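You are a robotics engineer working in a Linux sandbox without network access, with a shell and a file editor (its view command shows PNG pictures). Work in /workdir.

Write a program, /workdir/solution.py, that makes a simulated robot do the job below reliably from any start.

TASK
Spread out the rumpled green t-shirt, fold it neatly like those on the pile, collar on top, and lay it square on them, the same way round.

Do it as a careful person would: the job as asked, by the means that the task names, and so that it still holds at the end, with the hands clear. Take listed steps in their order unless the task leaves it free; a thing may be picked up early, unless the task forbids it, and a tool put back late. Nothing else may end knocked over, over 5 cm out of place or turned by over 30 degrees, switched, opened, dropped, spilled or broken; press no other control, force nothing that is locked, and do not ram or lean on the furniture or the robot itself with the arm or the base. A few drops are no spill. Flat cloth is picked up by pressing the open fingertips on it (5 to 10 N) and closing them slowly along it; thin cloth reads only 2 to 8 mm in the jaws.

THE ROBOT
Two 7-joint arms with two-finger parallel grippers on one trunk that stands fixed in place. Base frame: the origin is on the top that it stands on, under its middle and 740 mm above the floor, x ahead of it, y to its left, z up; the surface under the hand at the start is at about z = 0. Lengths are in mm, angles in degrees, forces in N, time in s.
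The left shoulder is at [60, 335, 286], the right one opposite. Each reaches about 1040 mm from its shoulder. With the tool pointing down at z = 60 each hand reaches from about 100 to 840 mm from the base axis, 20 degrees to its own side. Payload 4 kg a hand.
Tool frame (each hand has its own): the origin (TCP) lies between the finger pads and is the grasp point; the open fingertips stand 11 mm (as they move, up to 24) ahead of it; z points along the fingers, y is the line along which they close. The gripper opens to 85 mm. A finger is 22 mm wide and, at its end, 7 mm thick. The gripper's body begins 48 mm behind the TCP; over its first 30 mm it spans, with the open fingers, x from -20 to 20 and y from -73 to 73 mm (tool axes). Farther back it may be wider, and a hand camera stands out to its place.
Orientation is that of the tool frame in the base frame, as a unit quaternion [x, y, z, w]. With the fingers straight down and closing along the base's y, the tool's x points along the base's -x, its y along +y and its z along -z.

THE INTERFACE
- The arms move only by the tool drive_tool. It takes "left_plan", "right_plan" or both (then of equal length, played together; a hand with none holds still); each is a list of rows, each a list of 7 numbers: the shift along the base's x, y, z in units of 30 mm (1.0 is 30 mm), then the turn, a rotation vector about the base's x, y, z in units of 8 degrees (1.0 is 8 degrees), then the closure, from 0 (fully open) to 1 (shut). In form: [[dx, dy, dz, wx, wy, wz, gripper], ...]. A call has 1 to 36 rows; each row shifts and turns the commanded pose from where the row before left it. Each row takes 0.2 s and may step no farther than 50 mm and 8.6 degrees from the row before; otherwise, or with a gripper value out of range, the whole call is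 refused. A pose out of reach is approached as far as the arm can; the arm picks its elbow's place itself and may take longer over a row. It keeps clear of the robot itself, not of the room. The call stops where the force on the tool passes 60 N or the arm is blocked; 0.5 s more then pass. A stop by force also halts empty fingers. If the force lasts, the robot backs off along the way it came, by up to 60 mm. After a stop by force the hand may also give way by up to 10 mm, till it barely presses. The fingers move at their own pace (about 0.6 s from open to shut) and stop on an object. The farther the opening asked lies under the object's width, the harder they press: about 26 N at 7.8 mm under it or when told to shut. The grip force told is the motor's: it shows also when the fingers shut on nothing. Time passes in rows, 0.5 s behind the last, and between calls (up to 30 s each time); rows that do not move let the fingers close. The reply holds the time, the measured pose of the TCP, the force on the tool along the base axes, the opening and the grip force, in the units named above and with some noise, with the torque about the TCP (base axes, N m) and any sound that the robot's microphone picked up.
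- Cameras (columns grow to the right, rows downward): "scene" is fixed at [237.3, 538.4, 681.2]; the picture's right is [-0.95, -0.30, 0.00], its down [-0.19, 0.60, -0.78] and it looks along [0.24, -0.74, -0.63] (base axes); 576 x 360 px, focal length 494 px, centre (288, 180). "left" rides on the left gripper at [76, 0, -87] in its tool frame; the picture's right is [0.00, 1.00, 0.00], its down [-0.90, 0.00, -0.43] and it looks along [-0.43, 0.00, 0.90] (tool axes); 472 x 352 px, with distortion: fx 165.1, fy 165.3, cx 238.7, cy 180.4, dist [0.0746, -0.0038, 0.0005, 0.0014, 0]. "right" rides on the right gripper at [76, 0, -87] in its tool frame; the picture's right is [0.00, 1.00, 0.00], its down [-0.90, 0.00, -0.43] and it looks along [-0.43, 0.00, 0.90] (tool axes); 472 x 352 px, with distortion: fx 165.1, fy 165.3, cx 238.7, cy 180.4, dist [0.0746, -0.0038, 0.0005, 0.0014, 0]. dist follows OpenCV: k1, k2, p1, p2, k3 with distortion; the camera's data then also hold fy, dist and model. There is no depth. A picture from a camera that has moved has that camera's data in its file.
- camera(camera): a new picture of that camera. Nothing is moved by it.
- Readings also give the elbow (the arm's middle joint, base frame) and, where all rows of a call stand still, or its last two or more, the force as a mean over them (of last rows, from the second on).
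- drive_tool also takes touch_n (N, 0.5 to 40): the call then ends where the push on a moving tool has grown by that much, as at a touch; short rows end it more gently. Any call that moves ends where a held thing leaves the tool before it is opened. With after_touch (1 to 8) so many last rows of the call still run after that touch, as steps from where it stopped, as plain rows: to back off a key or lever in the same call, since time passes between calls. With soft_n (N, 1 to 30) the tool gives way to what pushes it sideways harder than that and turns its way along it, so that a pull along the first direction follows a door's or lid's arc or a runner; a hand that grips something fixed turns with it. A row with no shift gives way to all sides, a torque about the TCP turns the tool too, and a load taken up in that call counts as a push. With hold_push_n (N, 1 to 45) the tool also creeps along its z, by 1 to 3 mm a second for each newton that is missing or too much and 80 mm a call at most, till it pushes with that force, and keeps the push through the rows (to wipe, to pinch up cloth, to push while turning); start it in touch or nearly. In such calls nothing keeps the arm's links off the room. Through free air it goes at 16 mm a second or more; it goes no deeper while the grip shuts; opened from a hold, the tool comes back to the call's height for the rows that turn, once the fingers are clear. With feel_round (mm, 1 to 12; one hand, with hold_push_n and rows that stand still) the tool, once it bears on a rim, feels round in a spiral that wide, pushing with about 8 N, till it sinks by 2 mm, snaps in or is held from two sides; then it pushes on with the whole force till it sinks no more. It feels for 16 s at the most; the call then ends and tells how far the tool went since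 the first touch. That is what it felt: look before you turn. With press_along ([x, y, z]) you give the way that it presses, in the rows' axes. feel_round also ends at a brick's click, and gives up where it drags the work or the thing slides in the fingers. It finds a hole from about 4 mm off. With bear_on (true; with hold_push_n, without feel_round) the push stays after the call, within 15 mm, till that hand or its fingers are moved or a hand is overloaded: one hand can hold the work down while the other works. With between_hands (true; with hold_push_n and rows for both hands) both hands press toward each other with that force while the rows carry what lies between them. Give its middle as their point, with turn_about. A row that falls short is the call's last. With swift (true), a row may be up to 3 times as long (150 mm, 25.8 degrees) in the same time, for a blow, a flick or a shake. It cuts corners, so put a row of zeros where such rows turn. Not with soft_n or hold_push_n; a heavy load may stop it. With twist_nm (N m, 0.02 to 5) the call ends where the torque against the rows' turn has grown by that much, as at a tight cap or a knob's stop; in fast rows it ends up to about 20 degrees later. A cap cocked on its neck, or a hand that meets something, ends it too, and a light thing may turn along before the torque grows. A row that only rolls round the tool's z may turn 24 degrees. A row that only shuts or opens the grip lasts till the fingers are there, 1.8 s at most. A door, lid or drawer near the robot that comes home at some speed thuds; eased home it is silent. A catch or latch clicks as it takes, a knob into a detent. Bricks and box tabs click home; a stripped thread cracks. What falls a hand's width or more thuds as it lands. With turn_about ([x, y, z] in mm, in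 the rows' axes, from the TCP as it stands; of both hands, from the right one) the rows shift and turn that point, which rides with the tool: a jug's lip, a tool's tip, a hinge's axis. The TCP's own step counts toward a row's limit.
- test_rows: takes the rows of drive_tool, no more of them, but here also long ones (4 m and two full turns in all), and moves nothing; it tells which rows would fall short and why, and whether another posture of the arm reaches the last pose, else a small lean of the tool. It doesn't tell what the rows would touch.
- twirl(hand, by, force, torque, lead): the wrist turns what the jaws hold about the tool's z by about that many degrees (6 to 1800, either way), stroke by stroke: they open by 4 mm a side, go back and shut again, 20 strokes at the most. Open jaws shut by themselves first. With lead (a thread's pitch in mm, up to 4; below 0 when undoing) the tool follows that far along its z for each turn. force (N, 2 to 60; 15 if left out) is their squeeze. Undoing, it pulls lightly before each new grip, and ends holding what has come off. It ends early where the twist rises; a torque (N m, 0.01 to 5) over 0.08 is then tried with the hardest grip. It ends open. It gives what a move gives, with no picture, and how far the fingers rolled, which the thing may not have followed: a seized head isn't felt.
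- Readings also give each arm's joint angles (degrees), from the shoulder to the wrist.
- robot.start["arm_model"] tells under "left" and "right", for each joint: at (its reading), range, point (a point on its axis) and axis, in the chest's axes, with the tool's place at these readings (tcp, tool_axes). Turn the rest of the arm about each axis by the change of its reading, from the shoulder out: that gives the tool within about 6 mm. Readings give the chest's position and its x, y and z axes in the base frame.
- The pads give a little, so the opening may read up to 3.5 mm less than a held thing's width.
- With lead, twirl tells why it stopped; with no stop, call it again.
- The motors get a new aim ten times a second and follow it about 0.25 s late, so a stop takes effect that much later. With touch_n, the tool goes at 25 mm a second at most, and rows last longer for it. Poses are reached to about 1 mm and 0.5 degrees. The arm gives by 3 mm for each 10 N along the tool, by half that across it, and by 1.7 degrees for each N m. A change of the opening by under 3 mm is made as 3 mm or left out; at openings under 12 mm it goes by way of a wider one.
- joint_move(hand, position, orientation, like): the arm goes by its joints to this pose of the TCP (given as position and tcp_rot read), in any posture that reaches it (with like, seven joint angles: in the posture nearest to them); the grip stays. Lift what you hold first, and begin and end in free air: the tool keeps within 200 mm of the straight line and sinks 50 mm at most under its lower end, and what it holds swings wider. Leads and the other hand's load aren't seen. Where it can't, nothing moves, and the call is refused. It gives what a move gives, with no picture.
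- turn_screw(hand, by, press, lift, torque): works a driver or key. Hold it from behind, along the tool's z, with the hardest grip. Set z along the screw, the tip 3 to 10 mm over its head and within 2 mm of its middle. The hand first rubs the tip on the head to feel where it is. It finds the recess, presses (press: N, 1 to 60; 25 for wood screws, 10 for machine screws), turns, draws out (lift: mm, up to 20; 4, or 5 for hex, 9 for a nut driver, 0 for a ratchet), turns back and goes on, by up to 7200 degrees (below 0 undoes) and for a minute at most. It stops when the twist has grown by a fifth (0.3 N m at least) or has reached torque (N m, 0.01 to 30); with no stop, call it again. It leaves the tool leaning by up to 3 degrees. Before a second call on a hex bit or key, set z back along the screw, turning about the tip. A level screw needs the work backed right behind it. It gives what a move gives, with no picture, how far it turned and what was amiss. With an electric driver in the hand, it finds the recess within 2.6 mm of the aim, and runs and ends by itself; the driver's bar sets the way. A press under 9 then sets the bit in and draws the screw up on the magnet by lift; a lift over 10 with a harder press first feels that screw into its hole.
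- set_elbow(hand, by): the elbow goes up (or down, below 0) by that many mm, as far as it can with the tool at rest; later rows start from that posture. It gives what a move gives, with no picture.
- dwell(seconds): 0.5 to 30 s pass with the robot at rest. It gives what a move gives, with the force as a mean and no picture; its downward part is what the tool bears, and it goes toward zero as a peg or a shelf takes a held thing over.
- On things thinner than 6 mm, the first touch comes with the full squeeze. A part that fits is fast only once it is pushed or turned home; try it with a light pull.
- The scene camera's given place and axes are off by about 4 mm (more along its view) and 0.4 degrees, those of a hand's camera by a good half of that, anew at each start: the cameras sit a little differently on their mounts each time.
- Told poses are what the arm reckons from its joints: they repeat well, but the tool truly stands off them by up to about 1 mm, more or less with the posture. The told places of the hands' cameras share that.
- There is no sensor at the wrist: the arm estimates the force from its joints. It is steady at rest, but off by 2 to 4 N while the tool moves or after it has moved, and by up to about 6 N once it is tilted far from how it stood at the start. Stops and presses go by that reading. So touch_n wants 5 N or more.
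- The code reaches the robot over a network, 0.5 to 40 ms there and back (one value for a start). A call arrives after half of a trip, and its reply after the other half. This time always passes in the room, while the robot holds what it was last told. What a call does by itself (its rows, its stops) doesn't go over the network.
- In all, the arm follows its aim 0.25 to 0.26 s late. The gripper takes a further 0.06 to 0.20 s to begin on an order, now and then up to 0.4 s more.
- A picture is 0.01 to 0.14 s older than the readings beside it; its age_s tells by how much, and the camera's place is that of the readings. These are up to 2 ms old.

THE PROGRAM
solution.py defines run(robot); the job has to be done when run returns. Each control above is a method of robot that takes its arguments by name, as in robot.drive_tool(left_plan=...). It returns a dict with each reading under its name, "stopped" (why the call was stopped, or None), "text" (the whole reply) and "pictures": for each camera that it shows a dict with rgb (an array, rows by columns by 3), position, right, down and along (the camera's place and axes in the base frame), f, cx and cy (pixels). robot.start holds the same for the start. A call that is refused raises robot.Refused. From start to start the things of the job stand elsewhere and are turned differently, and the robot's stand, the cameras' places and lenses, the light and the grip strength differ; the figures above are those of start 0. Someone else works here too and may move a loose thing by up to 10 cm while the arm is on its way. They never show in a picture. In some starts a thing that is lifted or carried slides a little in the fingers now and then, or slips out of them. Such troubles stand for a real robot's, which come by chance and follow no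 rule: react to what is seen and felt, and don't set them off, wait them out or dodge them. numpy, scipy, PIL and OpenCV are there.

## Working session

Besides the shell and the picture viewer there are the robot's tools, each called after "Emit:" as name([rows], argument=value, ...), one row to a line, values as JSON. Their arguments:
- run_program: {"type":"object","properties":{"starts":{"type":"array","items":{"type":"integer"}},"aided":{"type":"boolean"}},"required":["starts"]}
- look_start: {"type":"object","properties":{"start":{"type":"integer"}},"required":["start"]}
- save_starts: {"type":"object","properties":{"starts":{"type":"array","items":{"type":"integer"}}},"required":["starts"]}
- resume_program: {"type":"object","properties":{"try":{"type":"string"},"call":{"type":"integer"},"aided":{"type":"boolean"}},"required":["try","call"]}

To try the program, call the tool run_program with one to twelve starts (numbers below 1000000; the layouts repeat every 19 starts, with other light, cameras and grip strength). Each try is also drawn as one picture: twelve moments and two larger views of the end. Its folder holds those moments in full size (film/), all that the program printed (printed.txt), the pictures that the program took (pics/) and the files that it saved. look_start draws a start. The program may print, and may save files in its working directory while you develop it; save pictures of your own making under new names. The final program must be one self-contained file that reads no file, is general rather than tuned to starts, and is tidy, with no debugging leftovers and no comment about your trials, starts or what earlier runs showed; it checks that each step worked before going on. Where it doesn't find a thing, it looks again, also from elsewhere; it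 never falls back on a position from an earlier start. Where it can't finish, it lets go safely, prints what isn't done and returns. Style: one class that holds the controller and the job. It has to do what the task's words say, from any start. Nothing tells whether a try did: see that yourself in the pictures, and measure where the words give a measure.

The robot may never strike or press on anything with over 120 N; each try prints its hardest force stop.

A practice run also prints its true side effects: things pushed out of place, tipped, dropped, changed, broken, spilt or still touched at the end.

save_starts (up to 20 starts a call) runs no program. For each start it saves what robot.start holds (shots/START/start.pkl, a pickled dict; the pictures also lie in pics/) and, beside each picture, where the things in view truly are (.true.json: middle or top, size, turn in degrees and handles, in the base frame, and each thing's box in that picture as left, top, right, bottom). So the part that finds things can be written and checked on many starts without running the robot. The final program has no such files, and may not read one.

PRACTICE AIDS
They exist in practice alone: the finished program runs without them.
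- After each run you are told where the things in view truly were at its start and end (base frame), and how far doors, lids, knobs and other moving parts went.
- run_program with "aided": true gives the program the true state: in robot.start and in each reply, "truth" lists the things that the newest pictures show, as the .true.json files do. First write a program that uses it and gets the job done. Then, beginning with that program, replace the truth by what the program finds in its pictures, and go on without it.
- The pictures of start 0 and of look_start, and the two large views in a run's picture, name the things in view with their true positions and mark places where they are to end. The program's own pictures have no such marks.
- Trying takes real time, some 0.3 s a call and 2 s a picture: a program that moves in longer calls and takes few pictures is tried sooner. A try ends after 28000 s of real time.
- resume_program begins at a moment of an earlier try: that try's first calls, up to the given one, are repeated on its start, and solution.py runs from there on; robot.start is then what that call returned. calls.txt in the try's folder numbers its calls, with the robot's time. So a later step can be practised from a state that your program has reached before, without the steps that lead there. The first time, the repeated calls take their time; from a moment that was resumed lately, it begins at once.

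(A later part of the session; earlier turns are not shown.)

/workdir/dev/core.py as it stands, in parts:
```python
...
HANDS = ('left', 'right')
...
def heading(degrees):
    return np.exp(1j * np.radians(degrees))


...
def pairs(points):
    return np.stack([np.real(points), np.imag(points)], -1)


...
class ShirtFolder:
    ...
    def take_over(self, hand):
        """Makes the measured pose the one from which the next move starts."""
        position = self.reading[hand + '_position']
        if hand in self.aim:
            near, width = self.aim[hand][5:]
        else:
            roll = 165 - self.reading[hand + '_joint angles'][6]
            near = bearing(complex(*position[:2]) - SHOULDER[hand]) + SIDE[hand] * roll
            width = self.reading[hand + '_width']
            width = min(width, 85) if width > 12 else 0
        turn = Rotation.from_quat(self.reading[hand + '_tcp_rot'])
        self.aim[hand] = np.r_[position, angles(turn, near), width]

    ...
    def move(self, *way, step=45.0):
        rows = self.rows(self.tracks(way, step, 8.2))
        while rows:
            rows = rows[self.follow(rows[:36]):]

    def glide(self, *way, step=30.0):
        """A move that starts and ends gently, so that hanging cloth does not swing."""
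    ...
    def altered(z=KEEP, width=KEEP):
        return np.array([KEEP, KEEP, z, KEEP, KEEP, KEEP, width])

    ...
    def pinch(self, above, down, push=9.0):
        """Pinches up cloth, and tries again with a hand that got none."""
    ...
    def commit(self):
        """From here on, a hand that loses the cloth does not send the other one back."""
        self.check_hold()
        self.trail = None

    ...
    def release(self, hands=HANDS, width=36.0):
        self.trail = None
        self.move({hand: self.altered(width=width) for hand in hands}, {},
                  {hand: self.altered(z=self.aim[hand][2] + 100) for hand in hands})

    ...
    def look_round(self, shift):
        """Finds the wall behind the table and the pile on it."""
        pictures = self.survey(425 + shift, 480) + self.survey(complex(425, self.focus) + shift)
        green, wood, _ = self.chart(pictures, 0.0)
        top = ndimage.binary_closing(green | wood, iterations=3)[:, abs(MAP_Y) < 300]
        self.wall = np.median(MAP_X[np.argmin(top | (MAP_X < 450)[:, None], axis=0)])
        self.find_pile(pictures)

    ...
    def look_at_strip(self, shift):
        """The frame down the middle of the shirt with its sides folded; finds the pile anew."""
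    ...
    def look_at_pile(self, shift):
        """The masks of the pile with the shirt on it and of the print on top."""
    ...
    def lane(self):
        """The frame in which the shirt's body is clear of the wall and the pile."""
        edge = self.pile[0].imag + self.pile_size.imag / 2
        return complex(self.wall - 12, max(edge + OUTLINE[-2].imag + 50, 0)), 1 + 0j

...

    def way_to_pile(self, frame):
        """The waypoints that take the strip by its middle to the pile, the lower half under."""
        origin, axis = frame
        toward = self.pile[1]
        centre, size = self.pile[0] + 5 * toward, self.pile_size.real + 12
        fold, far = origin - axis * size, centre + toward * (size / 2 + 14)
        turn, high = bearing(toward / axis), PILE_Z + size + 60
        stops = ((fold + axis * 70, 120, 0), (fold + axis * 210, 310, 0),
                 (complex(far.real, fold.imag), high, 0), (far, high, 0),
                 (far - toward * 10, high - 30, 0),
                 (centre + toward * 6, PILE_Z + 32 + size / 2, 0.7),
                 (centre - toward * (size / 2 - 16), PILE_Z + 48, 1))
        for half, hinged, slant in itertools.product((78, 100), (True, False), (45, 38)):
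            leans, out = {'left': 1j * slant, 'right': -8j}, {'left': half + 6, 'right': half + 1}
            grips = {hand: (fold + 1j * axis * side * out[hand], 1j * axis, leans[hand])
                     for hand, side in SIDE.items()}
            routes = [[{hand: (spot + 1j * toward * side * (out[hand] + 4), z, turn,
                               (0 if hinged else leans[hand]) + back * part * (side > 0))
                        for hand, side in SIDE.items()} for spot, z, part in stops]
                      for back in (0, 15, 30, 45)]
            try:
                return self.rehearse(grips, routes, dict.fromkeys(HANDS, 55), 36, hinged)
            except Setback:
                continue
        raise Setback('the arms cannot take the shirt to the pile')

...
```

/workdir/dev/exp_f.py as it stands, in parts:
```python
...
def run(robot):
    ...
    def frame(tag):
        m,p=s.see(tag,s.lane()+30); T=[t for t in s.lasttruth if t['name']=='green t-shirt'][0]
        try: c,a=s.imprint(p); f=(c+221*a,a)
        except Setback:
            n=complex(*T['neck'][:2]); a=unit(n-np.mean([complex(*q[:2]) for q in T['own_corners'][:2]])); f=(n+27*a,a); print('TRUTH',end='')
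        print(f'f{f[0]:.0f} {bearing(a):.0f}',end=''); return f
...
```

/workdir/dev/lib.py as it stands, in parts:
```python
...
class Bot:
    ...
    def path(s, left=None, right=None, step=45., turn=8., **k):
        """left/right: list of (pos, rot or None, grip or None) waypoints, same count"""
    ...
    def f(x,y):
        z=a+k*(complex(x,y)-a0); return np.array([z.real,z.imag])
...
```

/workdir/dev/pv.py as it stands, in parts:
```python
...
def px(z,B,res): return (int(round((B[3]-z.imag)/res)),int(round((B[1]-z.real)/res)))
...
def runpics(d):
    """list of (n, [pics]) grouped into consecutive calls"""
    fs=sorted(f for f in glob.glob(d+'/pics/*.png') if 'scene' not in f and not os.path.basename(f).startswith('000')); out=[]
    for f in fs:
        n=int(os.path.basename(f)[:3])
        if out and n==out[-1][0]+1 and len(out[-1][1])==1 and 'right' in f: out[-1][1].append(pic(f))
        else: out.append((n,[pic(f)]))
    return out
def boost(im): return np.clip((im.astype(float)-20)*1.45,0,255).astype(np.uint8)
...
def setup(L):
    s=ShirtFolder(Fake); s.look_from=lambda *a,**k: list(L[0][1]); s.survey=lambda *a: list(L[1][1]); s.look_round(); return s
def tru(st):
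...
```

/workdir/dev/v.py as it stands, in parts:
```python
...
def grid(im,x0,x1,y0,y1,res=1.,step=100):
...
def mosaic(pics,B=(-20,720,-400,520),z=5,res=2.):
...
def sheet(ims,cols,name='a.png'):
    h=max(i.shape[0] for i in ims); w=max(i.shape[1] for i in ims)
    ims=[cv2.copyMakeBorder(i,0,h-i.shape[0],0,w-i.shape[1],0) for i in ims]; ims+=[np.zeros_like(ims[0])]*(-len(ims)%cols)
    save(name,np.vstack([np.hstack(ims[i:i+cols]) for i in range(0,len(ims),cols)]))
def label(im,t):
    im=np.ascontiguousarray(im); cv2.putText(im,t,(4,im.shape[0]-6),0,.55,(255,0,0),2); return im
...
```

Emit:
run_program(starts=[294,295,296,297,298,299,300,301,302,303,304,305])

```text
start 294: the program ran to its end; ended at 188 s after 91 calls; force stops 0; side effects: none; picture: runs/049_start294/film.png
truly, at the start (base frame, mm): green t-shirt middle [406.0, 117.0, 9.0], its own corners (two of the hem, then the upper outer ends) [[323.0, -4.0, 10.0], [484.0, 23.0, 38.0], [450.0, -163.0, 1.0], [307.0, 101.0, 7.0]], the middle of its top edge [628.0, 178.0, 2.0], 39% lying open
truly, at the end (base frame, mm): green t-shirt middle [389.0, -373.0, 58.0], its own corners (two of the hem, then the upper outer ends) [[497.0, -242.0, 29.0], [440.0, -411.0, 46.0], [456.0, -416.0, 47.0], [514.0, -340.0, 40.0]], the middle of its top edge [588.0, -361.0, 32.0], 28% lying open; folded green t-shirt middle [392.0, -399.0, 29.0], turned -92.0 degrees; folded green t-shirt middle [412.0, -401.0, 9.0], turned -92.0 degrees
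Left side untidy, right side untidy.
Left side sleeve in, right side open.
Left side open, right side open.
Left side folded, right side open.
Left side folded, right side folded.
The shirt lies folded on the pile.

start 295: the program ran to its end; ended at 191 s after 95 calls; force stops 0; side effects: none; picture: runs/049_start295/film.png
truly, at the start (base frame, mm): green t-shirt middle [402.0, 8.0, 9.0], its own corners (two of the hem, then the upper outer ends) [[371.0, -136.0, 10.0], [510.0, -50.0, 38.0], [548.0, -235.0, 1.0], [317.0, -44.0, 7.0]], the middle of its top edge [585.0, 148.0, 2.0], 39% lying open; folded green t-shirt middle [395.0, -491.0, 29.0], turned -89.0 degrees; folded green t-shirt middle [413.0, -498.0, 9.0], turned -91.0 degrees
truly, at the end (base frame, mm): green t-shirt middle [375.0, -492.0, 54.0], its own corners (two of the hem, then the upper outer ends) [[490.0, -425.0, 51.0], [486.0, -571.0, 52.0], [491.0, -476.0, 41.0], [455.0, -452.0, 52.0]], the middle of its top edge [567.0, -479.0, 41.0], 28% lying open; folded green t-shirt middle [394.0, -487.0, 29.0], turned -88.0 degrees
truly, parts that move: plant carton left top flap turns from 90 (shut) to 0 (open) degrees: 0 at the start, 0 to 0 on the way, 0 at the end; plant carton front top flap turns from 90 (shut) to 0 (open) degrees: 0 at the start, 0 to 0 on the way, 0 at the end; plant carton left wall turns from 90 (shut) to 0 (open) degrees: 2 at the start, 2 to 2 on the way, 2 at the end
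Left side untidy, right side untidy.
Left side sleeve in, right side open.
Left side open, right side open.
Left side folded, right side open.
Left side folded, right side folded.
The shirt lies folded on the pile.

start 296: the program ran to its end; ended at 199 s after 86 calls; force stops 0; side effects: none; picture: runs/049_start296/film.png
truly, at the start (base frame, mm): green t-shirt middle [410.0, 139.0, 9.0], its own corners (two of the hem, then the upper outer ends) [[324.0, 20.0, 10.0], [486.0, 44.0, 38.0], [448.0, -141.0, 1.0], [311.0, 125.0, 7.0]], the middle of its top edge [633.0, 197.0, 2.0], 39% lying open; folded green t-shirt middle [395.0, -391.0, 29.0], turned -89.0 degrees; folded green t-shirt middle [413.0, -398.0, 9.0], turned -91.0 degrees
truly, at the end (base frame, mm): green t-shirt middle [383.0, -392.0, 54.0], its own corners (two of the hem, then the upper outer ends) [[502.0, -332.0, 43.0], [488.0, -469.0, 63.0], [525.0, -461.0, 41.0], [465.0, -417.0, 49.0]], the middle of its top edge [573.0, -352.0, 41.0], 29% lying open; folded green t-shirt middle [395.0, -391.0, 29.0], turned -89.0 degrees; folded green t-shirt middle [413.0, -397.0, 9.0], turned -91.0 degrees
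truly, parts that move: plant carton left top flap turns from 90 (shut) to 0 (open) degrees: 0 at the start, 0 to 0 on the way, 0 at the end; plant carton left wall turns from 90 (shut) to 0 (open) degrees: 2 at the start, 2 to 2 on the way, 2 at the end; plant carton front top flap turns from 90 (shut) to 0 (open) degrees: 0 at the start, 0 to 0 on the way, 0 at the end
Left side untidy, right side untidy.
Left side sleeve in, right side open.
Left side open, right side open.
Left side folded, right side open.
Left side folded, right side folded.
The shirt lies folded on the pile.

start 297: the program ran to its end; ended at 214 s after 99 calls; force stops 0; side effects: none; picture: runs/049_start297/film.png
truly, at the start (base frame, mm): green t-shirt middle [434.0, 36.0, 9.0], its own corners (two of the hem, then the upper outer ends) [[335.0, -73.0, 10.0], [499.0, -68.0, 38.0], [440.0, -248.0, 1.0], [335.0, 33.0, 7.0]], the middle of its top edge [663.0, 67.0, 2.0], 39% lying open; folded green t-shirt middle [395.0, -491.0, 29.0], turned -89.0 degrees; folded green t-shirt middle [413.0, -498.0, 9.0], turned -91.0 degrees
truly, at the end (base frame, mm): green t-shirt middle [376.0, -487.0, 56.0], its own corners (two of the hem, then the upper outer ends) [[488.0, -455.0, 43.0], [480.0, -520.0, 51.0], [461.0, -477.0, 47.0], [487.0, -447.0, 55.0]], the middle of its top edge [558.0, -504.0, 41.0], 28% lying open; folded green t-shirt middle [395.0, -491.0, 29.0], turned -89.0 degrees
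truly, parts that move: plant carton left top flap turns from 90 (shut) to 0 (open) degrees: 0 at the start, 0 to 0 on the way, 0 at the end; plant carton front top flap turns from 90 (shut) to 0 (open) degrees: 0 at the start, 0 to 0 on the way, 0 at the end; plant carton left wall turns from 90 (shut) to 0 (open) degrees: 2 at the start, 2 to 2 on the way, 2 at the end
Left side untidy, right side untidy.
Left side sleeve in, right side open.
Left side sleeve in, right side open.
Left side open, right side open.
Left side folded, right side open.
Left side folded, right side folded.
The shirt lies folded on the pile.

start 298: the program ran to its end; ended at 176 s after 82 calls; force stops 0; side effects: none; picture: runs/049_start298/film.png
truly, at the start (base frame, mm): green t-shirt middle [342.0, 33.0, 9.0], its own corners (two of the hem, then the upper outer ends) [[320.0, -112.0, 10.0], [453.0, -18.0, 38.0], [504.0, -200.0, 1.0], [260.0, -25.0, 7.0]], the middle of its top edge [515.0, 185.0, 2.0], 39% lying open; folded green t-shirt middle [395.0, -491.0, 29.0], turned -89.0 degrees; folded green t-shirt middle [413.0, -498.0, 9.0], turned -91.0 degrees
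truly, at the end (base frame, mm): green t-shirt middle [373.0, -493.0, 54.0], its own corners (two of the hem, then the upper outer ends) [[497.0, -419.0, 45.0], [489.0, -563.0, 43.0], [486.0, -499.0, 41.0], [450.0, -469.0, 46.0]], the middle of its top edge [558.0, -472.0, 41.0], 29% lying open; folded green t-shirt middle [413.0, -497.0, 9.0], turned -91.0 degrees
truly, parts that move: plant carton left top flap turns from 90 (shut) to 0 (open) degrees: 0 at the start, 0 to 0 on the way, 0 at the end; plant carton front top flap turns from 90 (shut) to 0 (open) degrees: 0 at the start, 0 to 0 on the way, 0 at the end; plant carton left wall turns from 90 (shut) to 0 (open) degrees: 2 at the start, 2 to 2 on the way, 2 at the end
Left side untidy, right side untidy.
Left side sleeve in, right side open.
Left side open, right side open.
Left side folded, right side open.
Left side folded, right side folded.
The shirt lies folded on the pile.

start 299: the program ran to its end; ended at 187 s after 89 calls; force stops 0; side effects: none; picture: runs/049_start299/film.png
truly, at the start (base frame, mm): green t-shirt middle [380.0, 16.0, 9.0], its own corners (two of the hem, then the upper outer ends) [[311.0, -113.0, 10.0], [468.0, -68.0, 38.0], [455.0, -257.0, 1.0], [284.0, -11.0, 7.0]], the middle of its top edge [594.0, 102.0, 2.0], 39% lying open; folded green t-shirt middle [395.0, -491.0, 29.0], turned -89.0 degrees; folded green t-shirt middle [413.0, -498.0, 9.0], turned -91.0 degrees
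truly, at the end (base frame, mm): green t-shirt middle [369.0, -487.0, 53.0], its own corners (two of the hem, then the upper outer ends) [[483.0, -418.0, 49.0], [462.0, -548.0, 61.0], [478.0, -492.0, 52.0], [454.0, -483.0, 44.0]], the middle of its top edge [555.0, -473.0, 41.0], 28% lying open; folded green t-shirt middle [383.0, -489.0, 29.0], turned -88.0 degrees; folded green t-shirt middle [409.0, -494.0, 9.0], turned -91.0 degrees
truly, parts that move: plant carton left top flap turns from 90 (shut) to 0 (open) degrees: 0 at the start, 0 to 0 on the way, 0 at the end; plant carton front top flap turns from 90 (shut) to 0 (open) degrees: 0 at the start, 0 to 0 on the way, 0 at the end; plant carton left wall turns from 90 (shut) to 0 (open) degrees: 2 at the start, 2 to 2 on the way, 2 at the end
Left side untidy, right side untidy.
Left side sleeve in, right side open.
Left side open, right side open.
Left side folded, right side open.
Left side folded, right side folded.
The shirt lies folded on the pile.

start 300: the program ran to its end; ended at 191 s after 89 calls; force stops 0; side effects: none; picture: runs/049_start300/film.png
truly, at the start (base frame, mm): green t-shirt middle [364.0, -3.0, 9.0], its own corners (two of the hem, then the upper outer ends) [[315.0, -141.0, 10.0], [463.0, -74.0, 38.0], [478.0, -262.0, 1.0], [273.0, -44.0, 7.0]], the middle of its top edge [563.0, 113.0, 2.0], 39% lying open; folded green t-shirt middle [395.0, -491.0, 29.0], turned -89.0 degrees; folded green t-shirt middle [413.0, -498.0, 9.0], turned -91.0 degrees
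truly, at the end (base frame, mm): green t-shirt middle [379.0, -491.0, 54.0], its own corners (two of the hem, then the upper outer ends) [[487.0, -441.0, 44.0], [494.0, -537.0, 52.0], [499.0, -501.0, 46.0], [469.0, -480.0, 46.0]], the middle of its top edge [565.0, -476.0, 41.0], 29% lying open; folded green t-shirt middle [391.0, -484.0, 29.0], turned -87.0 degrees; folded green t-shirt middle [411.0, -492.0, 9.0], turned -90.0 degrees
truly, parts that move: plant carton left top flap turns from 90 (shut) to 0 (open) degrees: 0 at the start, 0 to 0 on the way, 0 at the end; plant carton front top flap turns from 90 (shut) to 0 (open) degrees: 0 at the start, 0 to 0 on the way, 0 at the end; plant carton left wall turns from 90 (shut) to 0 (open) degrees: 2 at the start, 2 to 2 on the way, 2 at the end
Left side untidy, right side untidy.
Left side sleeve in, right side open.
Left side open, right side open.
Left side folded, right side open.
Left side folded, right side folded.
The shirt lies folded on the pile.

start 301: the program ran to its end; ended at 173 s after 88 calls; force stops 0; side effects: none; picture: runs/049_start301/film.png
truly, at the start (base frame, mm): green t-shirt middle [395.0, 64.0, 9.0], its own corners (two of the hem, then the upper outer ends) [[312.0, -57.0, 10.0], [473.0, -30.0, 38.0], [439.0, -216.0, 1.0], [296.0, 48.0, 7.0]], the middle of its top edge [617.0, 126.0, 2.0], 39% lying open; folded green t-shirt middle [345.0, -441.0, 29.0], turned -89.0 degrees
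truly, at the end (base frame, mm): green t-shirt middle [322.0, -441.0, 52.0], its own corners (two of the hem, then the upper outer ends) [[427.0, -352.0, 41.0], [428.0, -484.0, 46.0], [439.0, -417.0, 43.0], [417.0, -454.0, 40.0]], the middle of its top edge [519.0, -419.0, 41.0], 29% lying open; folded green t-shirt middle [345.0, -441.0, 29.0], turned -89.0 degrees
truly, parts that move: plant carton left top flap turns from 90 (shut) to 0 (open) degrees: 0 at the start, 0 to 0 on the way, 0 at the end; plant carton front top flap turns from 90 (shut) to 0 (open) degrees: 0 at the start, 0 to 0 on the way, 0 at the end; plant carton left wall turns from 90 (shut) to 0 (open) degrees: 2 at the start, 2 to 2 on the way, 2 at the end
Left side untidy, right side untidy.
Left side sleeve in, right side open.
Left side open, right side open.
Left side folded, right side open.
Left side folded, right side folded.
The shirt lies folded on the pile.

start 302: the program ran to its end; ended at 163 s after 81 calls; force stops 0; side effects: none; picture: runs/049_start302/film.png
truly, at the start (base frame, mm): green t-shirt middle [358.0, 30.0, 9.0], its own corners (two of the hem, then the upper outer ends) [[318.0, -111.0, 10.0], [462.0, -34.0, 38.0], [490.0, -221.0, 1.0], [270.0, -17.0, 7.0]], the middle of its top edge [549.0, 160.0, 2.0], 39% lying open; folded green t-shirt middle [395.0, -491.0, 29.0], turned -89.0 degrees; folded green t-shirt middle [413.0, -498.0, 9.0], turned -91.0 degrees
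truly, at the end (base frame, mm): green t-shirt middle [378.0, -488.0, 54.0], its own corners (two of the hem, then the upper outer ends) [[515.0, -419.0, 45.0], [505.0, -539.0, 50.0], [471.0, -463.0, 60.0], [464.0, -477.0, 44.0]], the middle of its top edge [558.0, -483.0, 41.0], 28% lying open; folded green t-shirt middle [395.0, -491.0, 29.0], turned -89.0 degrees
Left side untidy, right side untidy.
Left side sleeve in, right side open.
Left side open, right side open.
Left side folded, right side open.
Left side folded, right side folded.
The shirt lies folded on the pile.

start 303: the program ran to its end; ended at 182 s after 87 calls; force stops 0; side effects: none; picture: runs/049_start303/film.png
truly, at the start (base frame, mm): green t-shirt middle [426.0, -6.0, 9.0], its own corners (two of the hem, then the upper outer ends) [[315.0, -102.0, 10.0], [477.0, -117.0, 38.0], [397.0, -288.0, 1.0], [326.0, 4.0, 7.0]], the middle of its top edge [656.0, -3.0, 2.0], 39% lying open; folded green t-shirt middle [395.0, -541.0, 29.0], turned -89.0 degrees; folded green t-shirt middle [413.0, -548.0, 9.0], turned -91.0 degrees
truly, at the end (base frame, mm): green t-shirt middle [372.0, -534.0, 52.0], its own corners (two of the hem, then the upper outer ends) [[492.0, -474.0, 47.0], [496.0, -585.0, 46.0], [463.0, -545.0, 47.0], [469.0, -536.0, 44.0]], the middle of its top edge [561.0, -544.0, 41.0], 28% lying open; folded green t-shirt middle [393.0, -548.0, 29.0], turned -90.0 degrees; folded green t-shirt middle [412.0, -552.0, 9.0], turned -92.0 degrees
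truly, parts that move: plant carton left top flap turns from 90 (shut) to 0 (open) degrees: 0 at the start, 0 to 0 on the way, 0 at the end; plant carton front top flap turns from 90 (shut) to 0 (open) degrees: 0 at the start, 0 to 0 on the way, 0 at the end; plant carton left wall turns from 90 (shut) to 0 (open) degrees: 2 at the start, 2 to 2 on the way, 2 at the end
Left side untidy, right side untidy.
Left side sleeve in, right side open.
Left side open, right side open.
Left side folded, right side open.
Left side folded, right side folded.
The shirt lies folded on the pile.

start 304: the program ran to its end; ended at 172 s after 83 calls; force stops 0; side effects: none; picture: runs/049_start304/film.png
truly, at the start (base frame, mm): green t-shirt middle [368.0, 57.0, 9.0], its own corners (two of the hem, then the upper outer ends) [[257.0, -39.0, 10.0], [419.0, -54.0, 38.0], [339.0, -225.0, 1.0], [268.0, 67.0, 7.0]], the middle of its top edge [598.0, 60.0, 2.0], 39% lying open
truly, at the end (base frame, mm): green t-shirt middle [320.0, -496.0, 55.0], its own corners (two of the hem, then the upper outer ends) [[420.0, -427.0, 51.0], [425.0, -540.0, 49.0], [416.0, -496.0, 48.0], [396.0, -472.0, 51.0]], the middle of its top edge [509.0, -471.0, 41.0], 28% lying open; folded green t-shirt middle [345.0, -491.0, 29.0], turned -89.0 degrees; folded green t-shirt middle [363.0, -498.0, 9.0], turned -91.0 degrees
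truly, parts that move: plant carton left top flap turns from 90 (shut) to 0 (open) degrees: 0 at the start, 0 to 0 on the way, 0 at the end; plant carton front top flap turns from 90 (shut) to 0 (open) degrees: 0 at the start, 0 to 0 on the way, 0 at the end; plant carton left wall turns from 90 (shut) to 0 (open) degrees: 2 at the start, 2 to 2 on the way, 2 at the end
Left side untidy, right side untidy.
Left side sleeve in, right side open.
Left side open, right side open.
Left side folded, right side open.
Left side folded, right side folded.
The shirt lies folded on the pile.

start 305: the program ran to its end; ended at 197 s after 93 calls; force stops 0; side effects: none; picture: runs/049_start305/film.png
truly, at the start (base frame, mm): green t-shirt middle [357.0, -19.0, 9.0], its own corners (two of the hem, then the upper outer ends) [[294.0, -151.0, 10.0], [449.0, -99.0, 38.0], [445.0, -288.0, 1.0], [262.0, -50.0, 7.0]], the middle of its top edge [566.0, 78.0, 2.0], 39% lying open; folded green t-shirt middle [395.0, -491.0, 29.0], turned -89.0 degrees; folded green t-shirt middle [413.0, -498.0, 9.0], turned -91.0 degrees
truly, at the end (base frame, mm): green t-shirt middle [353.0, -481.0, 53.0], its own corners (two of the hem, then the upper outer ends) [[456.0, -407.0, 52.0], [442.0, -538.0, 59.0], [476.0, -475.0, 53.0], [466.0, -463.0, 53.0]], the middle of its top edge [539.0, -460.0, 41.0], 28% lying open; folded green t-shirt middle [376.0, -481.0, 29.0], turned -86.0 degrees; folded green t-shirt middle [404.0, -487.0, 9.0], turned -89.0 degrees
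truly, parts that move: plant carton left top flap turns from 90 (shut) to 0 (open) degrees: 0 at the start, 0 to 0 on the way, 0 at the end; plant carton front top flap turns from 90 (shut) to 0 (open) degrees: 0 at the start, 0 to 0 on the way, 0 at the end; plant carton left wall turns from 90 (shut) to 0 (open) degrees: 2 at the start, 2 to 2 on the way, 2 at the end
Left side untidy, right side untidy.
Left side sleeve in, right side open.
Left side open, right side open.
Left side folded, right side open.
Left side folded, right side folded.
Not done with the shirt: it reaches over the edge of the pile.
```

```bash
cd /workdir/dev; cat > ends.py <<'EOF'
from pv import *
import sys
def rights(d):
    """pictures of the right camera taken alone (over the pile)"""
    return [l[1][0] for l in runpics(d) if len(l[1])==1]
P={0:(345,-491),3:(345,-541),16:(345,-441),5:(395,-541),18:(395,-541),4:(395,-391),9:(395,-391),11:(395,-391)}
def view(p,st,r=1.25,z=46,end=None):
    x,y=P.get(st%19,(395,-491)); B=(x-235,x+225,y-195,y+195); im=boost(mosaic([p],B,z=z,res=r))
    c,t=end or (complex(x,y),1)
    cv2.polylines(im,[np.array([px(c+heading(t)*q,B,r) for q in (186+143j,186-143j,-186-143j,-186+143j)])],True,(255,0,0),1); return im
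if __name__=='__main__':
    ims=[]; which=[int(a) for a in sys.argv[2].split(',')]; sel=[int(a) for a in sys.argv[3:]]
    for d in sorted(glob.glob(f'/workdir/runs/{sys.argv[1]}_start*')):
        st=int(d.split('start')[1]); R=rights(d)
        if sel and st not in sel: continue
        for i in which:
            if R and -len(R)<=i<len(R): ims.append(label(view(R[i],st),f's{st} {i%len(R)}/{len(R)-1}'))
    sheet(ims,min(6,len(ims)))
EOF
python ends.py 049 -1
```

```text
(no output)
```

View /workdir/dev/a.png

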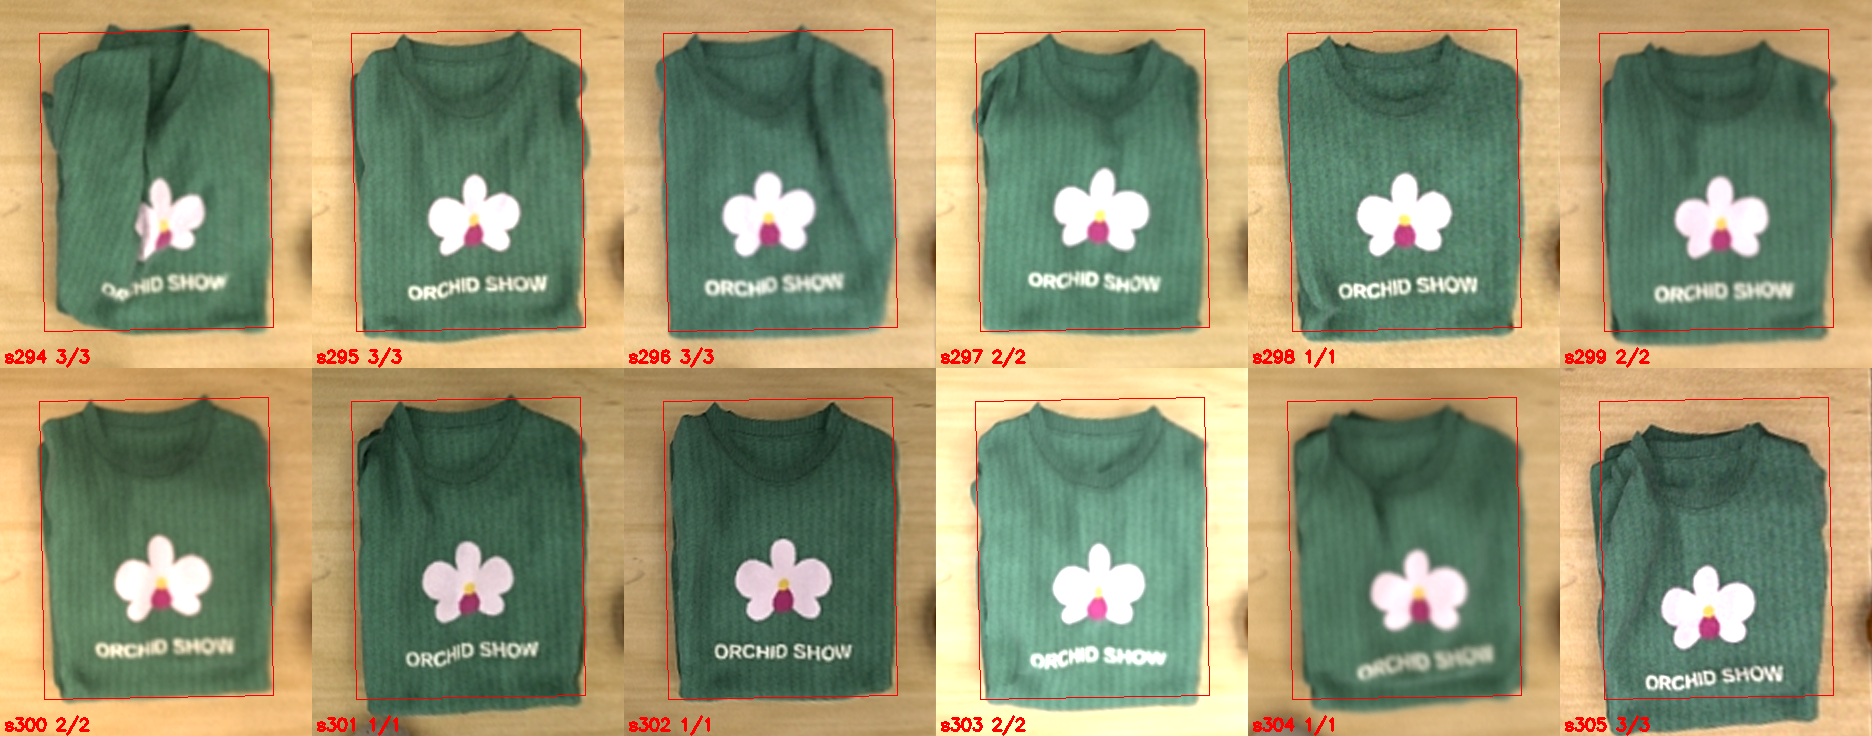

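```bash
cd /workdir/dev; python ends.py 049 0
```

```text
(no output)
```

View /workdir/dev/a.png

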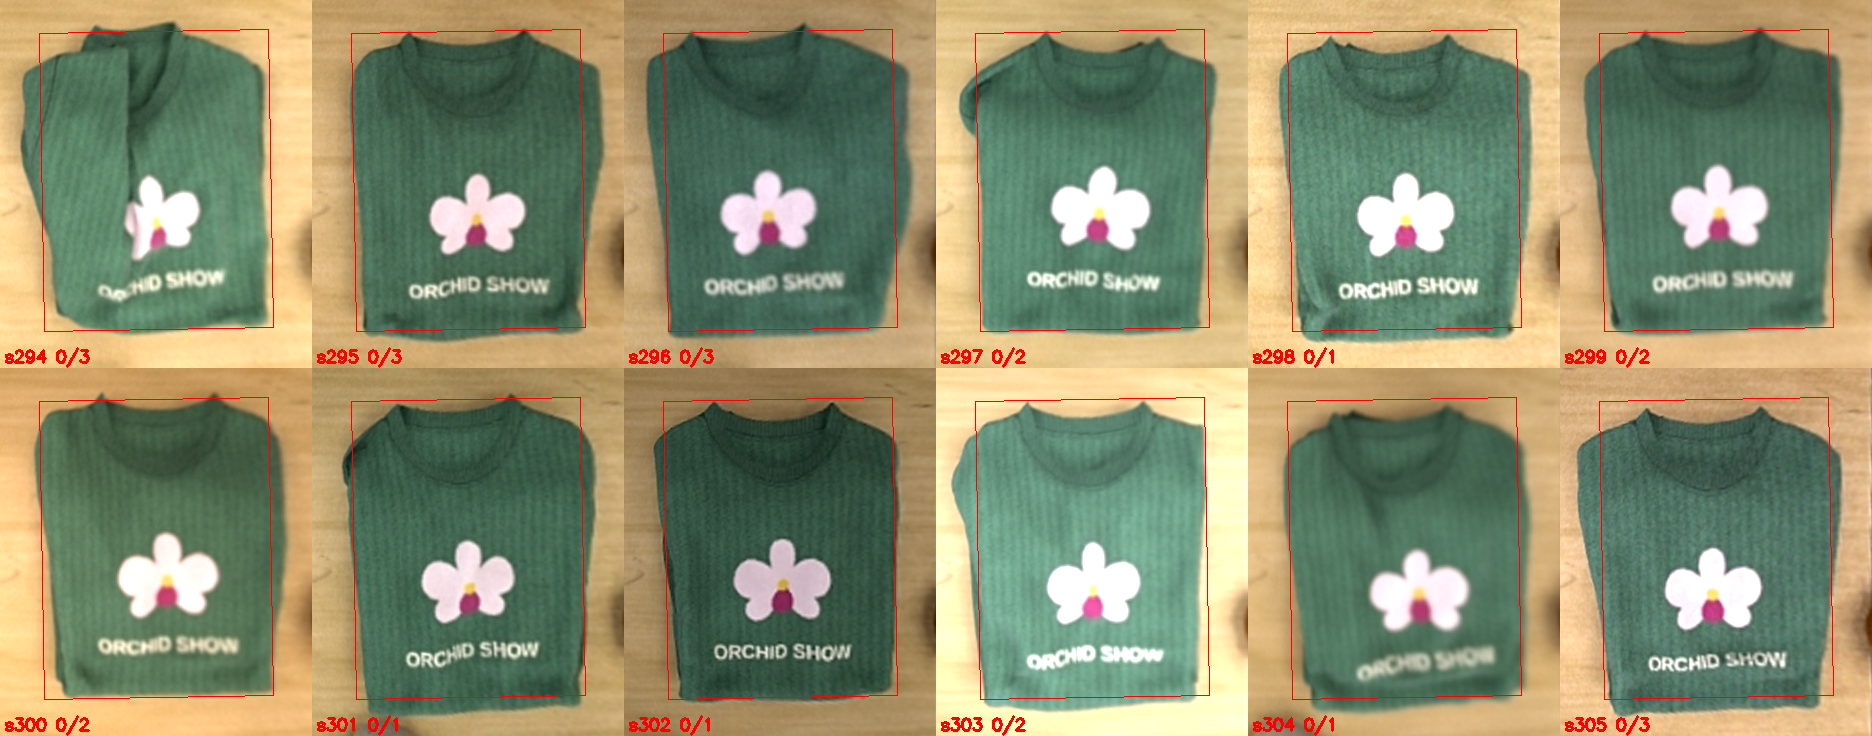

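```bash
cd /workdir/runs; ls 049_start305 049_start305/film; tail -32 049_start305/calls.txt | cut -c1-220; cd ../dev; python - <<'EOF'
from pv import *
ims=[]
B=(20,780,-300,330)
for st in (294,304,295):
    L=runpics(f'/workdir/runs/049_start{st}'); L=[l for l in L if len(l[1])==2]
    for i in (-4,-3,-2):
        ims.append(label(grid(boost(mosaic(L[i][1],(20,780,-420,480),z=8,res=2.2)),20,780,-420,480,2.2,200),f's{st} {i}'))
sheet(ims[:6],3)
EOF
```

```text
049_start305:
calls.txt
film
film.png
pics
printed.txt
solution.py

049_start305/film:
00_0s.png
01_13s.png
02_33s.png
03_45s.png
04_63s.png
05_84s.png
06_96s.png
07_115s.png
08_138s.png
09_156s.png
10_187s.png
11_197s.png
62 124.1 s drive_tool
63 124.1 s camera
64 124.2 s camera
65 124.4 s test_rows
66 128.7 s drive_tool
67 130.5 s drive_tool
68 138.0 s drive_tool
69 142.0 s drive_tool
70 145.8 s drive_tool
71 147.0 s drive_tool
72 152.2 s drive_tool
73 156.0 s drive_tool
74 159.9 s drive_tool
75 160.0 s camera
76 162.8 s drive_tool
77 166.2 s drive_tool
78 167.2 s drive_tool
79 170.0 s drive_tool
80 173.1 s drive_tool
81 174.1 s drive_tool
82 176.4 s drive_tool
83 176.4 s camera
84 179.2 s drive_tool
85 183.2 s drive_tool
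86 184.3 s drive_tool
87 187.2 s drive_tool
88 187.2 s camera
89 190.8 s drive_tool
90 194.1 s drive_tool
91 195.1 s drive_tool
92 197.4 s drive_tool
93 197.4 s camera
```

View /workdir/dev/a.png

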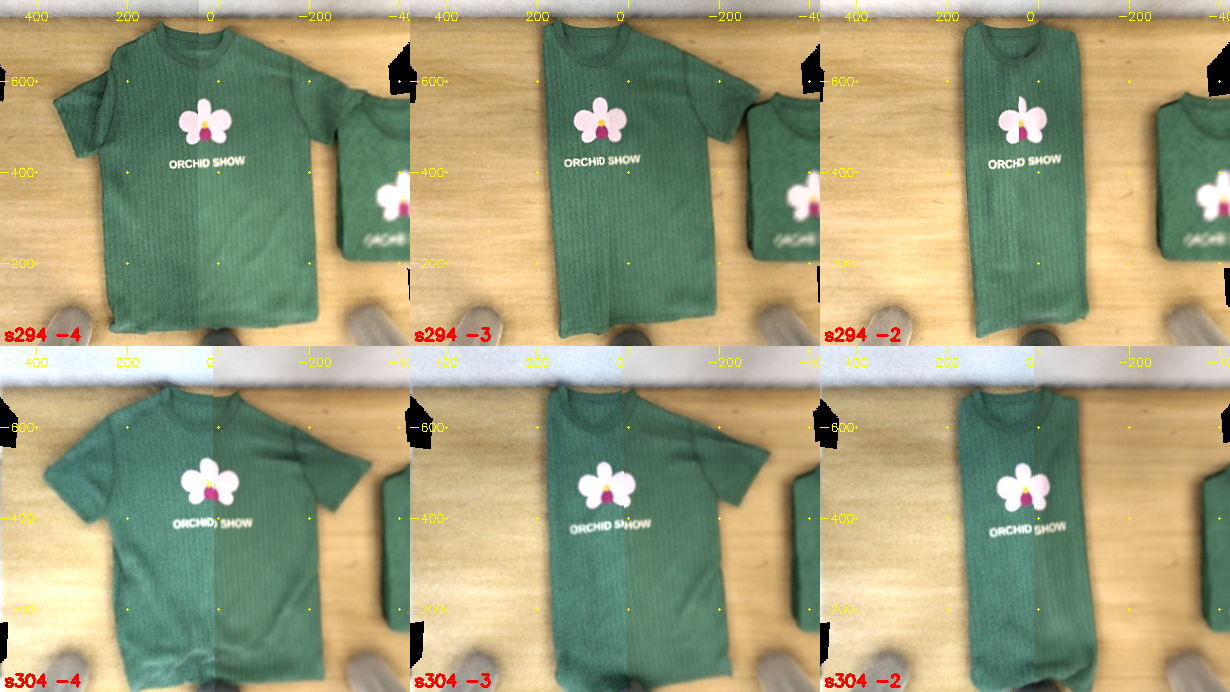

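```bash
cd /workdir/runs/049_start294; ls film; cat calls.txt | sed -n 58,78p | tr '\n' ';'; python - <<'EOF'
import cv2,glob,numpy as np
fs=sorted(glob.glob('film/*.png'))[7:11]
ims=[cv2.imread(f) for f in fs]; print([i.shape for i in ims])
ims=[cv2.resize(i,(700,int(700*i.shape[0]/i.shape[1]))) for i in ims]
cv2.imwrite('/workdir/dev/a.png',np.vstack([np.hstack(ims[:2]),np.hstack(ims[2:])]))
EOF
grep -o "green t-shirt middle" -c printed.txt
```

```text
00_0s.png
01_14s.png
02_33s.png
03_52s.png
04_71s.png
05_85s.png
06_97s.png
07_110s.png
08_125s.png
09_155s.png
10_176s.png
11_188s.png
58 116.8 s drive_tool;59 118.8 s drive_tool;60 122.5 s drive_tool;61 122.5 s camera;62 122.5 s camera;63 125.1 s drive_tool;64 125.1 s camera;65 125.1 s camera;66 125.3 s test_rows;67 128.6 s drive_tool;68 130.3 s drive_tool;69 138.2 s drive_tool;70 142.8 s drive_tool;71 146.9 s drive_tool;72 148.0 s drive_tool;73 152.7 s drive_tool;74 155.4 s drive_tool;75 159.1 s drive_tool;76 159.1 s camera;77 162.7 s drive_tool;78 166.0 s drive_tool;[(400, 640, 3), (400, 640, 3), (400, 640, 3), (400, 640, 3)]
0
```

View /workdir/dev/a.png

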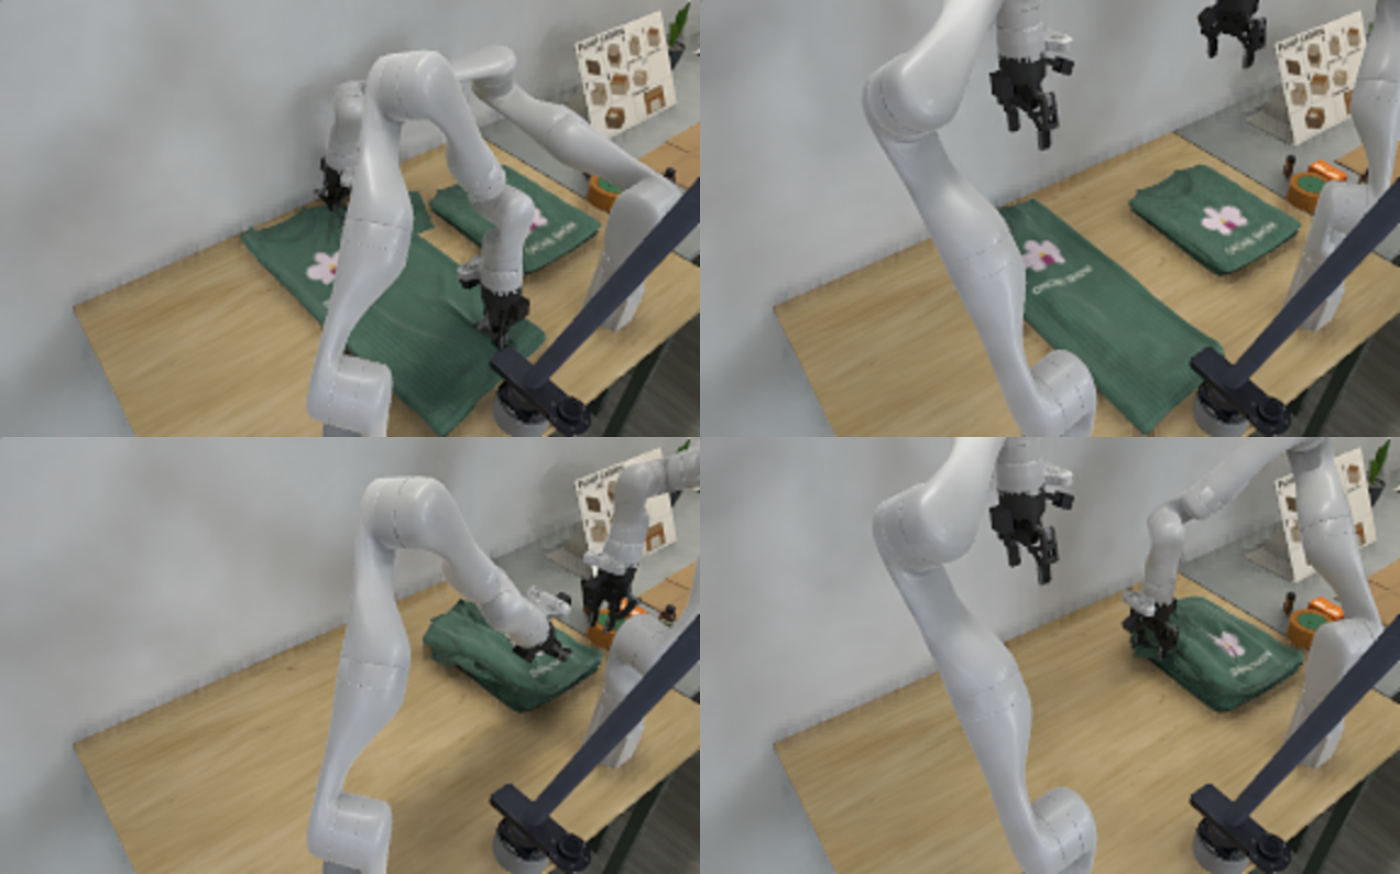

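```bash
cd /workdir/dev; cp dbg.py dbg_048.py; cat > dbg.py <<'EOF'
import sys; sys.path.insert(0,'/workdir/dev')
from core import *
from mo import claim
import time
class Quit(Exception): pass
class Dev(ShirtFolder):
    lasttruth=None
    def tr(s,tag,full=False):
        T=[t for t in (s.lasttruth or []) if t['name']=='green t-shirt']
        if T:
            t=T[0]; print(f"{tag} t{s.reading['t']:.0f} o{t.get('lies_open')} z{t.get('top_z'):.0f}|", (np.array(t['own_corners'])[:,:2]-pairs(s.pile[0])).astype(int).tolist() if full else '',end='')
    def photograph(s,hands=HANDS):
        out=[]; hands0=list(hands)[0]
        for h in hands:
            r=s.robot.camera(camera=h); s.lasttruth=r.get('truth') if h==hands0 or any(t['name']=='green t-shirt' for t in r.get('truth') or []) else s.lasttruth; out.append(r['pictures'][h])
        return out
    def squeeze(s,grips,push):
        super().squeeze(grips,push); print(' p',*[s.reading[h+'_width'] for h in grips],'z',*[s.reading[h+'_position'][2] for h in grips],end='')
    def follow(s,tracks):
        n=super().follow(tracks)
        for l in s.reading['text'].split('\n'):
            if 'short by' in l: print(' ['+l[0]+re.sub(r'.*row \d+: |at its end.*short by|degrees|the arm would meet the| mm and','',l)[:34],end='')
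        if s.reading['stopped']: print(' [left]',end='')
        return n
def guard(s,f):
    import traceback,warnings; warnings.simplefilter('ignore')
    try: f()
    except Setback as e: print('SETBACK',str(e)[:90],s.reading['t'],[s.reading[h+'_width'] for h in HANDS]); s.photograph()
    except Quit as e: print(' QUIT',e)
    except Exception as e: print('ERR',repr(e)[:100],traceback.extract_tb(e.__traceback__)[-1].name)
def resumed(robot,d,cls=Dev):
    from pv import runpics,setup
    o=setup(runpics('/workdir/runs/'+d)); s=cls(robot); s.wall,s.pile,s.pile_size=o.wall,o.pile,o.pile_size
    s.focus=s.lane()[0].imag+10; return s
EOF
python - <<'EOF'
s=open('pv.py').read()
s=s.replace("s=ShirtFolder(Fake); s.look_from=lambda *a,**k: list(L[0][1]); s.survey=lambda *a: list(L[1][1]); s.look_round(); return s","s=ShirtFolder(Fake); it=iter(L); s.survey=lambda *a: list(next(it)[1]); s.look_round(0); return s")
open('pv.py','w').write(s)
EOF
cat > exp_t.py <<'EOF'
import sys; sys.path.insert(0,'/workdir/dev')
from dbg import *
def run(robot):
    s=resumed(robot,'049_start294')
    def snap(hands=()):
        robot.camera(camera='scene'); s.photograph(hands) if hands else 0
        print(' w',*[s.reading[h+'_width'] for h in HANDS],end='')
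    def job():
        way=s.way_to_pile(s.look_at_strip(0))
        print([w[h].round().tolist() for w in way[1:2] for h in HANDS])
        s.pinch(*way[:2]); snap()
        s.glide(*way[2:5],step=40); snap(HANDS)
        s.glide(way[5],step=45); s.move({hand: s.altered() for hand in HANDS}, {}, {}); snap(HANDS)
        s.commit(); s.glide(*way[6:],step=34); s.release(width=30); s.look_at_pile(0); s.tr('',True)
    guard(s,job)
EOF
cp exp_t.py ../solution.py; python -c "
from pv import *
o=setup(runpics('/workdir/runs/049_start294')); print(o.wall,o.pile,o.pile_size)"
```

```text
748.0 (np.complex128(391.4065011269456-394.345519815942j), np.complex128(0.9997668214456898+0.02159404400250587j)) (353.3474888953002+281.5697359889793j)
```

Emit:
resume_program(try="049_start294", call=60, aided=true)

```text
start 294: the program ran to its end; ended at 158 s after 22 calls; force stops 0; side effects: none; picture: runs/050_start294/film.png
truly, at the start (base frame, mm): green t-shirt middle [406.0, 117.0, 9.0], its own corners (two of the hem, then the upper outer ends) [[323.0, -4.0, 10.0], [484.0, 23.0, 38.0], [450.0, -163.0, 1.0], [307.0, 101.0, 7.0]], the middle of its top edge [628.0, 178.0, 2.0], 39% lying open
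truly, at the end (base frame, mm): green t-shirt middle [383.0, -353.0, 55.0], its own corners (two of the hem, then the upper outer ends) [[475.0, -241.0, 2.0], [454.0, -398.0, 44.0], [457.0, -402.0, 45.0], [509.0, -333.0, 44.0]], the middle of its top edge [583.0, -333.0, 36.0], 29% lying open; folded green t-shirt middle [395.0, -391.0, 29.0], turned -89.0 degrees; folded green t-shirt middle [413.0, -398.0, 9.0], turned -91.0 degrees
[[361.0, 109.0, 36.0, -2.0, 45.0, 92.0, 55.0], [368.0, -54.0, 36.0, 0.0, -7.0, -88.0, 55.0]]
 p 4.0 3.6 z 29.7 27.0 w 4.0 3.6 w 3.6 3.6 w 3.6 3.6 t158 o0.29 z88| [[83, 153], [62, -3], [65, -7], [117, 61]]
```

```bash
cd /workdir/runs/050_start294; ls pics | grep png | tr '\n' ' '; python - <<'EOF'
import cv2,glob,numpy as np
S=sorted(glob.glob('pics/*scene.png'))[-3:]
H=sorted(f for f in glob.glob('pics/*.png') if 'scene' not in f)[-5:]
a=np.hstack([cv2.imread(f) for f in S]); b=np.hstack([cv2.resize(cv2.imread(f),(345,258)) for f in H])
b=cv2.resize(b,(a.shape[1],258))
cv2.imwrite('/workdir/dev/a.png',np.vstack([a,b]))
EOF
```

```text
080_left.png 081_right.png 088_scene.png 090_scene.png 091_left.png 092_right.png 095_scene.png 096_left.png 097_right.png 102_right.png 
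```

View /workdir/dev/a.png

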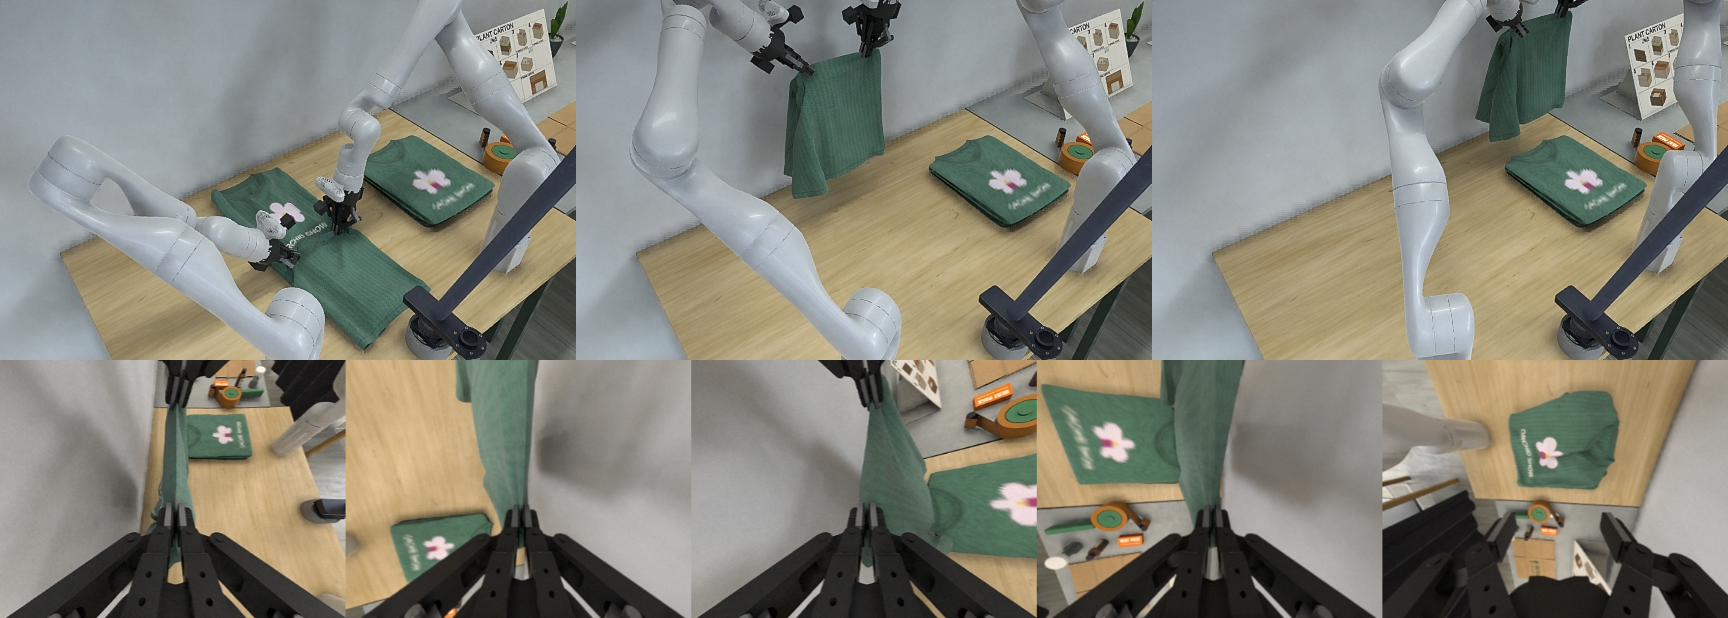

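```bash
cd /workdir/dev; python - <<'EOF'
s=open('core.py').read()
s=s.replace("itertools.product((78, 100), (True, False), (45, 38))","itertools.product((self.half, 100), (True, False), (45, 38))")
s=s.replace("dict.fromkeys(HANDS, 55), 36, hinged)","dict.fromkeys(HANDS, self.sw), 36, hinged)")
s=s.replace("    def way_to_pile(self","    half, sw = 78, 55\n\n    def way_to_pile(self")
open('core.py','w').write(s)
EOF
cat > exp_t.py <<'EOF'
import sys; sys.path.insert(0,'/workdir/dev')
from dbg import *
HALF,SW,PUSH=78,68,9
def run(robot):
    s=resumed(robot,'049_start294'); s.half,s.sw=HALF,SW
    def snap(hands=()):
        robot.camera(camera='scene'); s.photograph(hands) if hands else 0
        print(' w',*[s.reading[h+'_width'] for h in HANDS],end='')
    def job():
        way=s.way_to_pile(s.look_at_strip(0))
        s.pinch(*way[:2],PUSH)
        s.glide(*way[2:5],step=40); snap()
        s.glide(way[5],step=45); s.move({hand: s.altered() for hand in HANDS}, {}, {})
        s.commit(); s.glide(*way[6:],step=34); s.release(width=30); s.look_at_pile(0); s.tr('',True)
    guard(s,job)
EOF
cp exp_t.py ../solution.py
```

```text
(no output)
```

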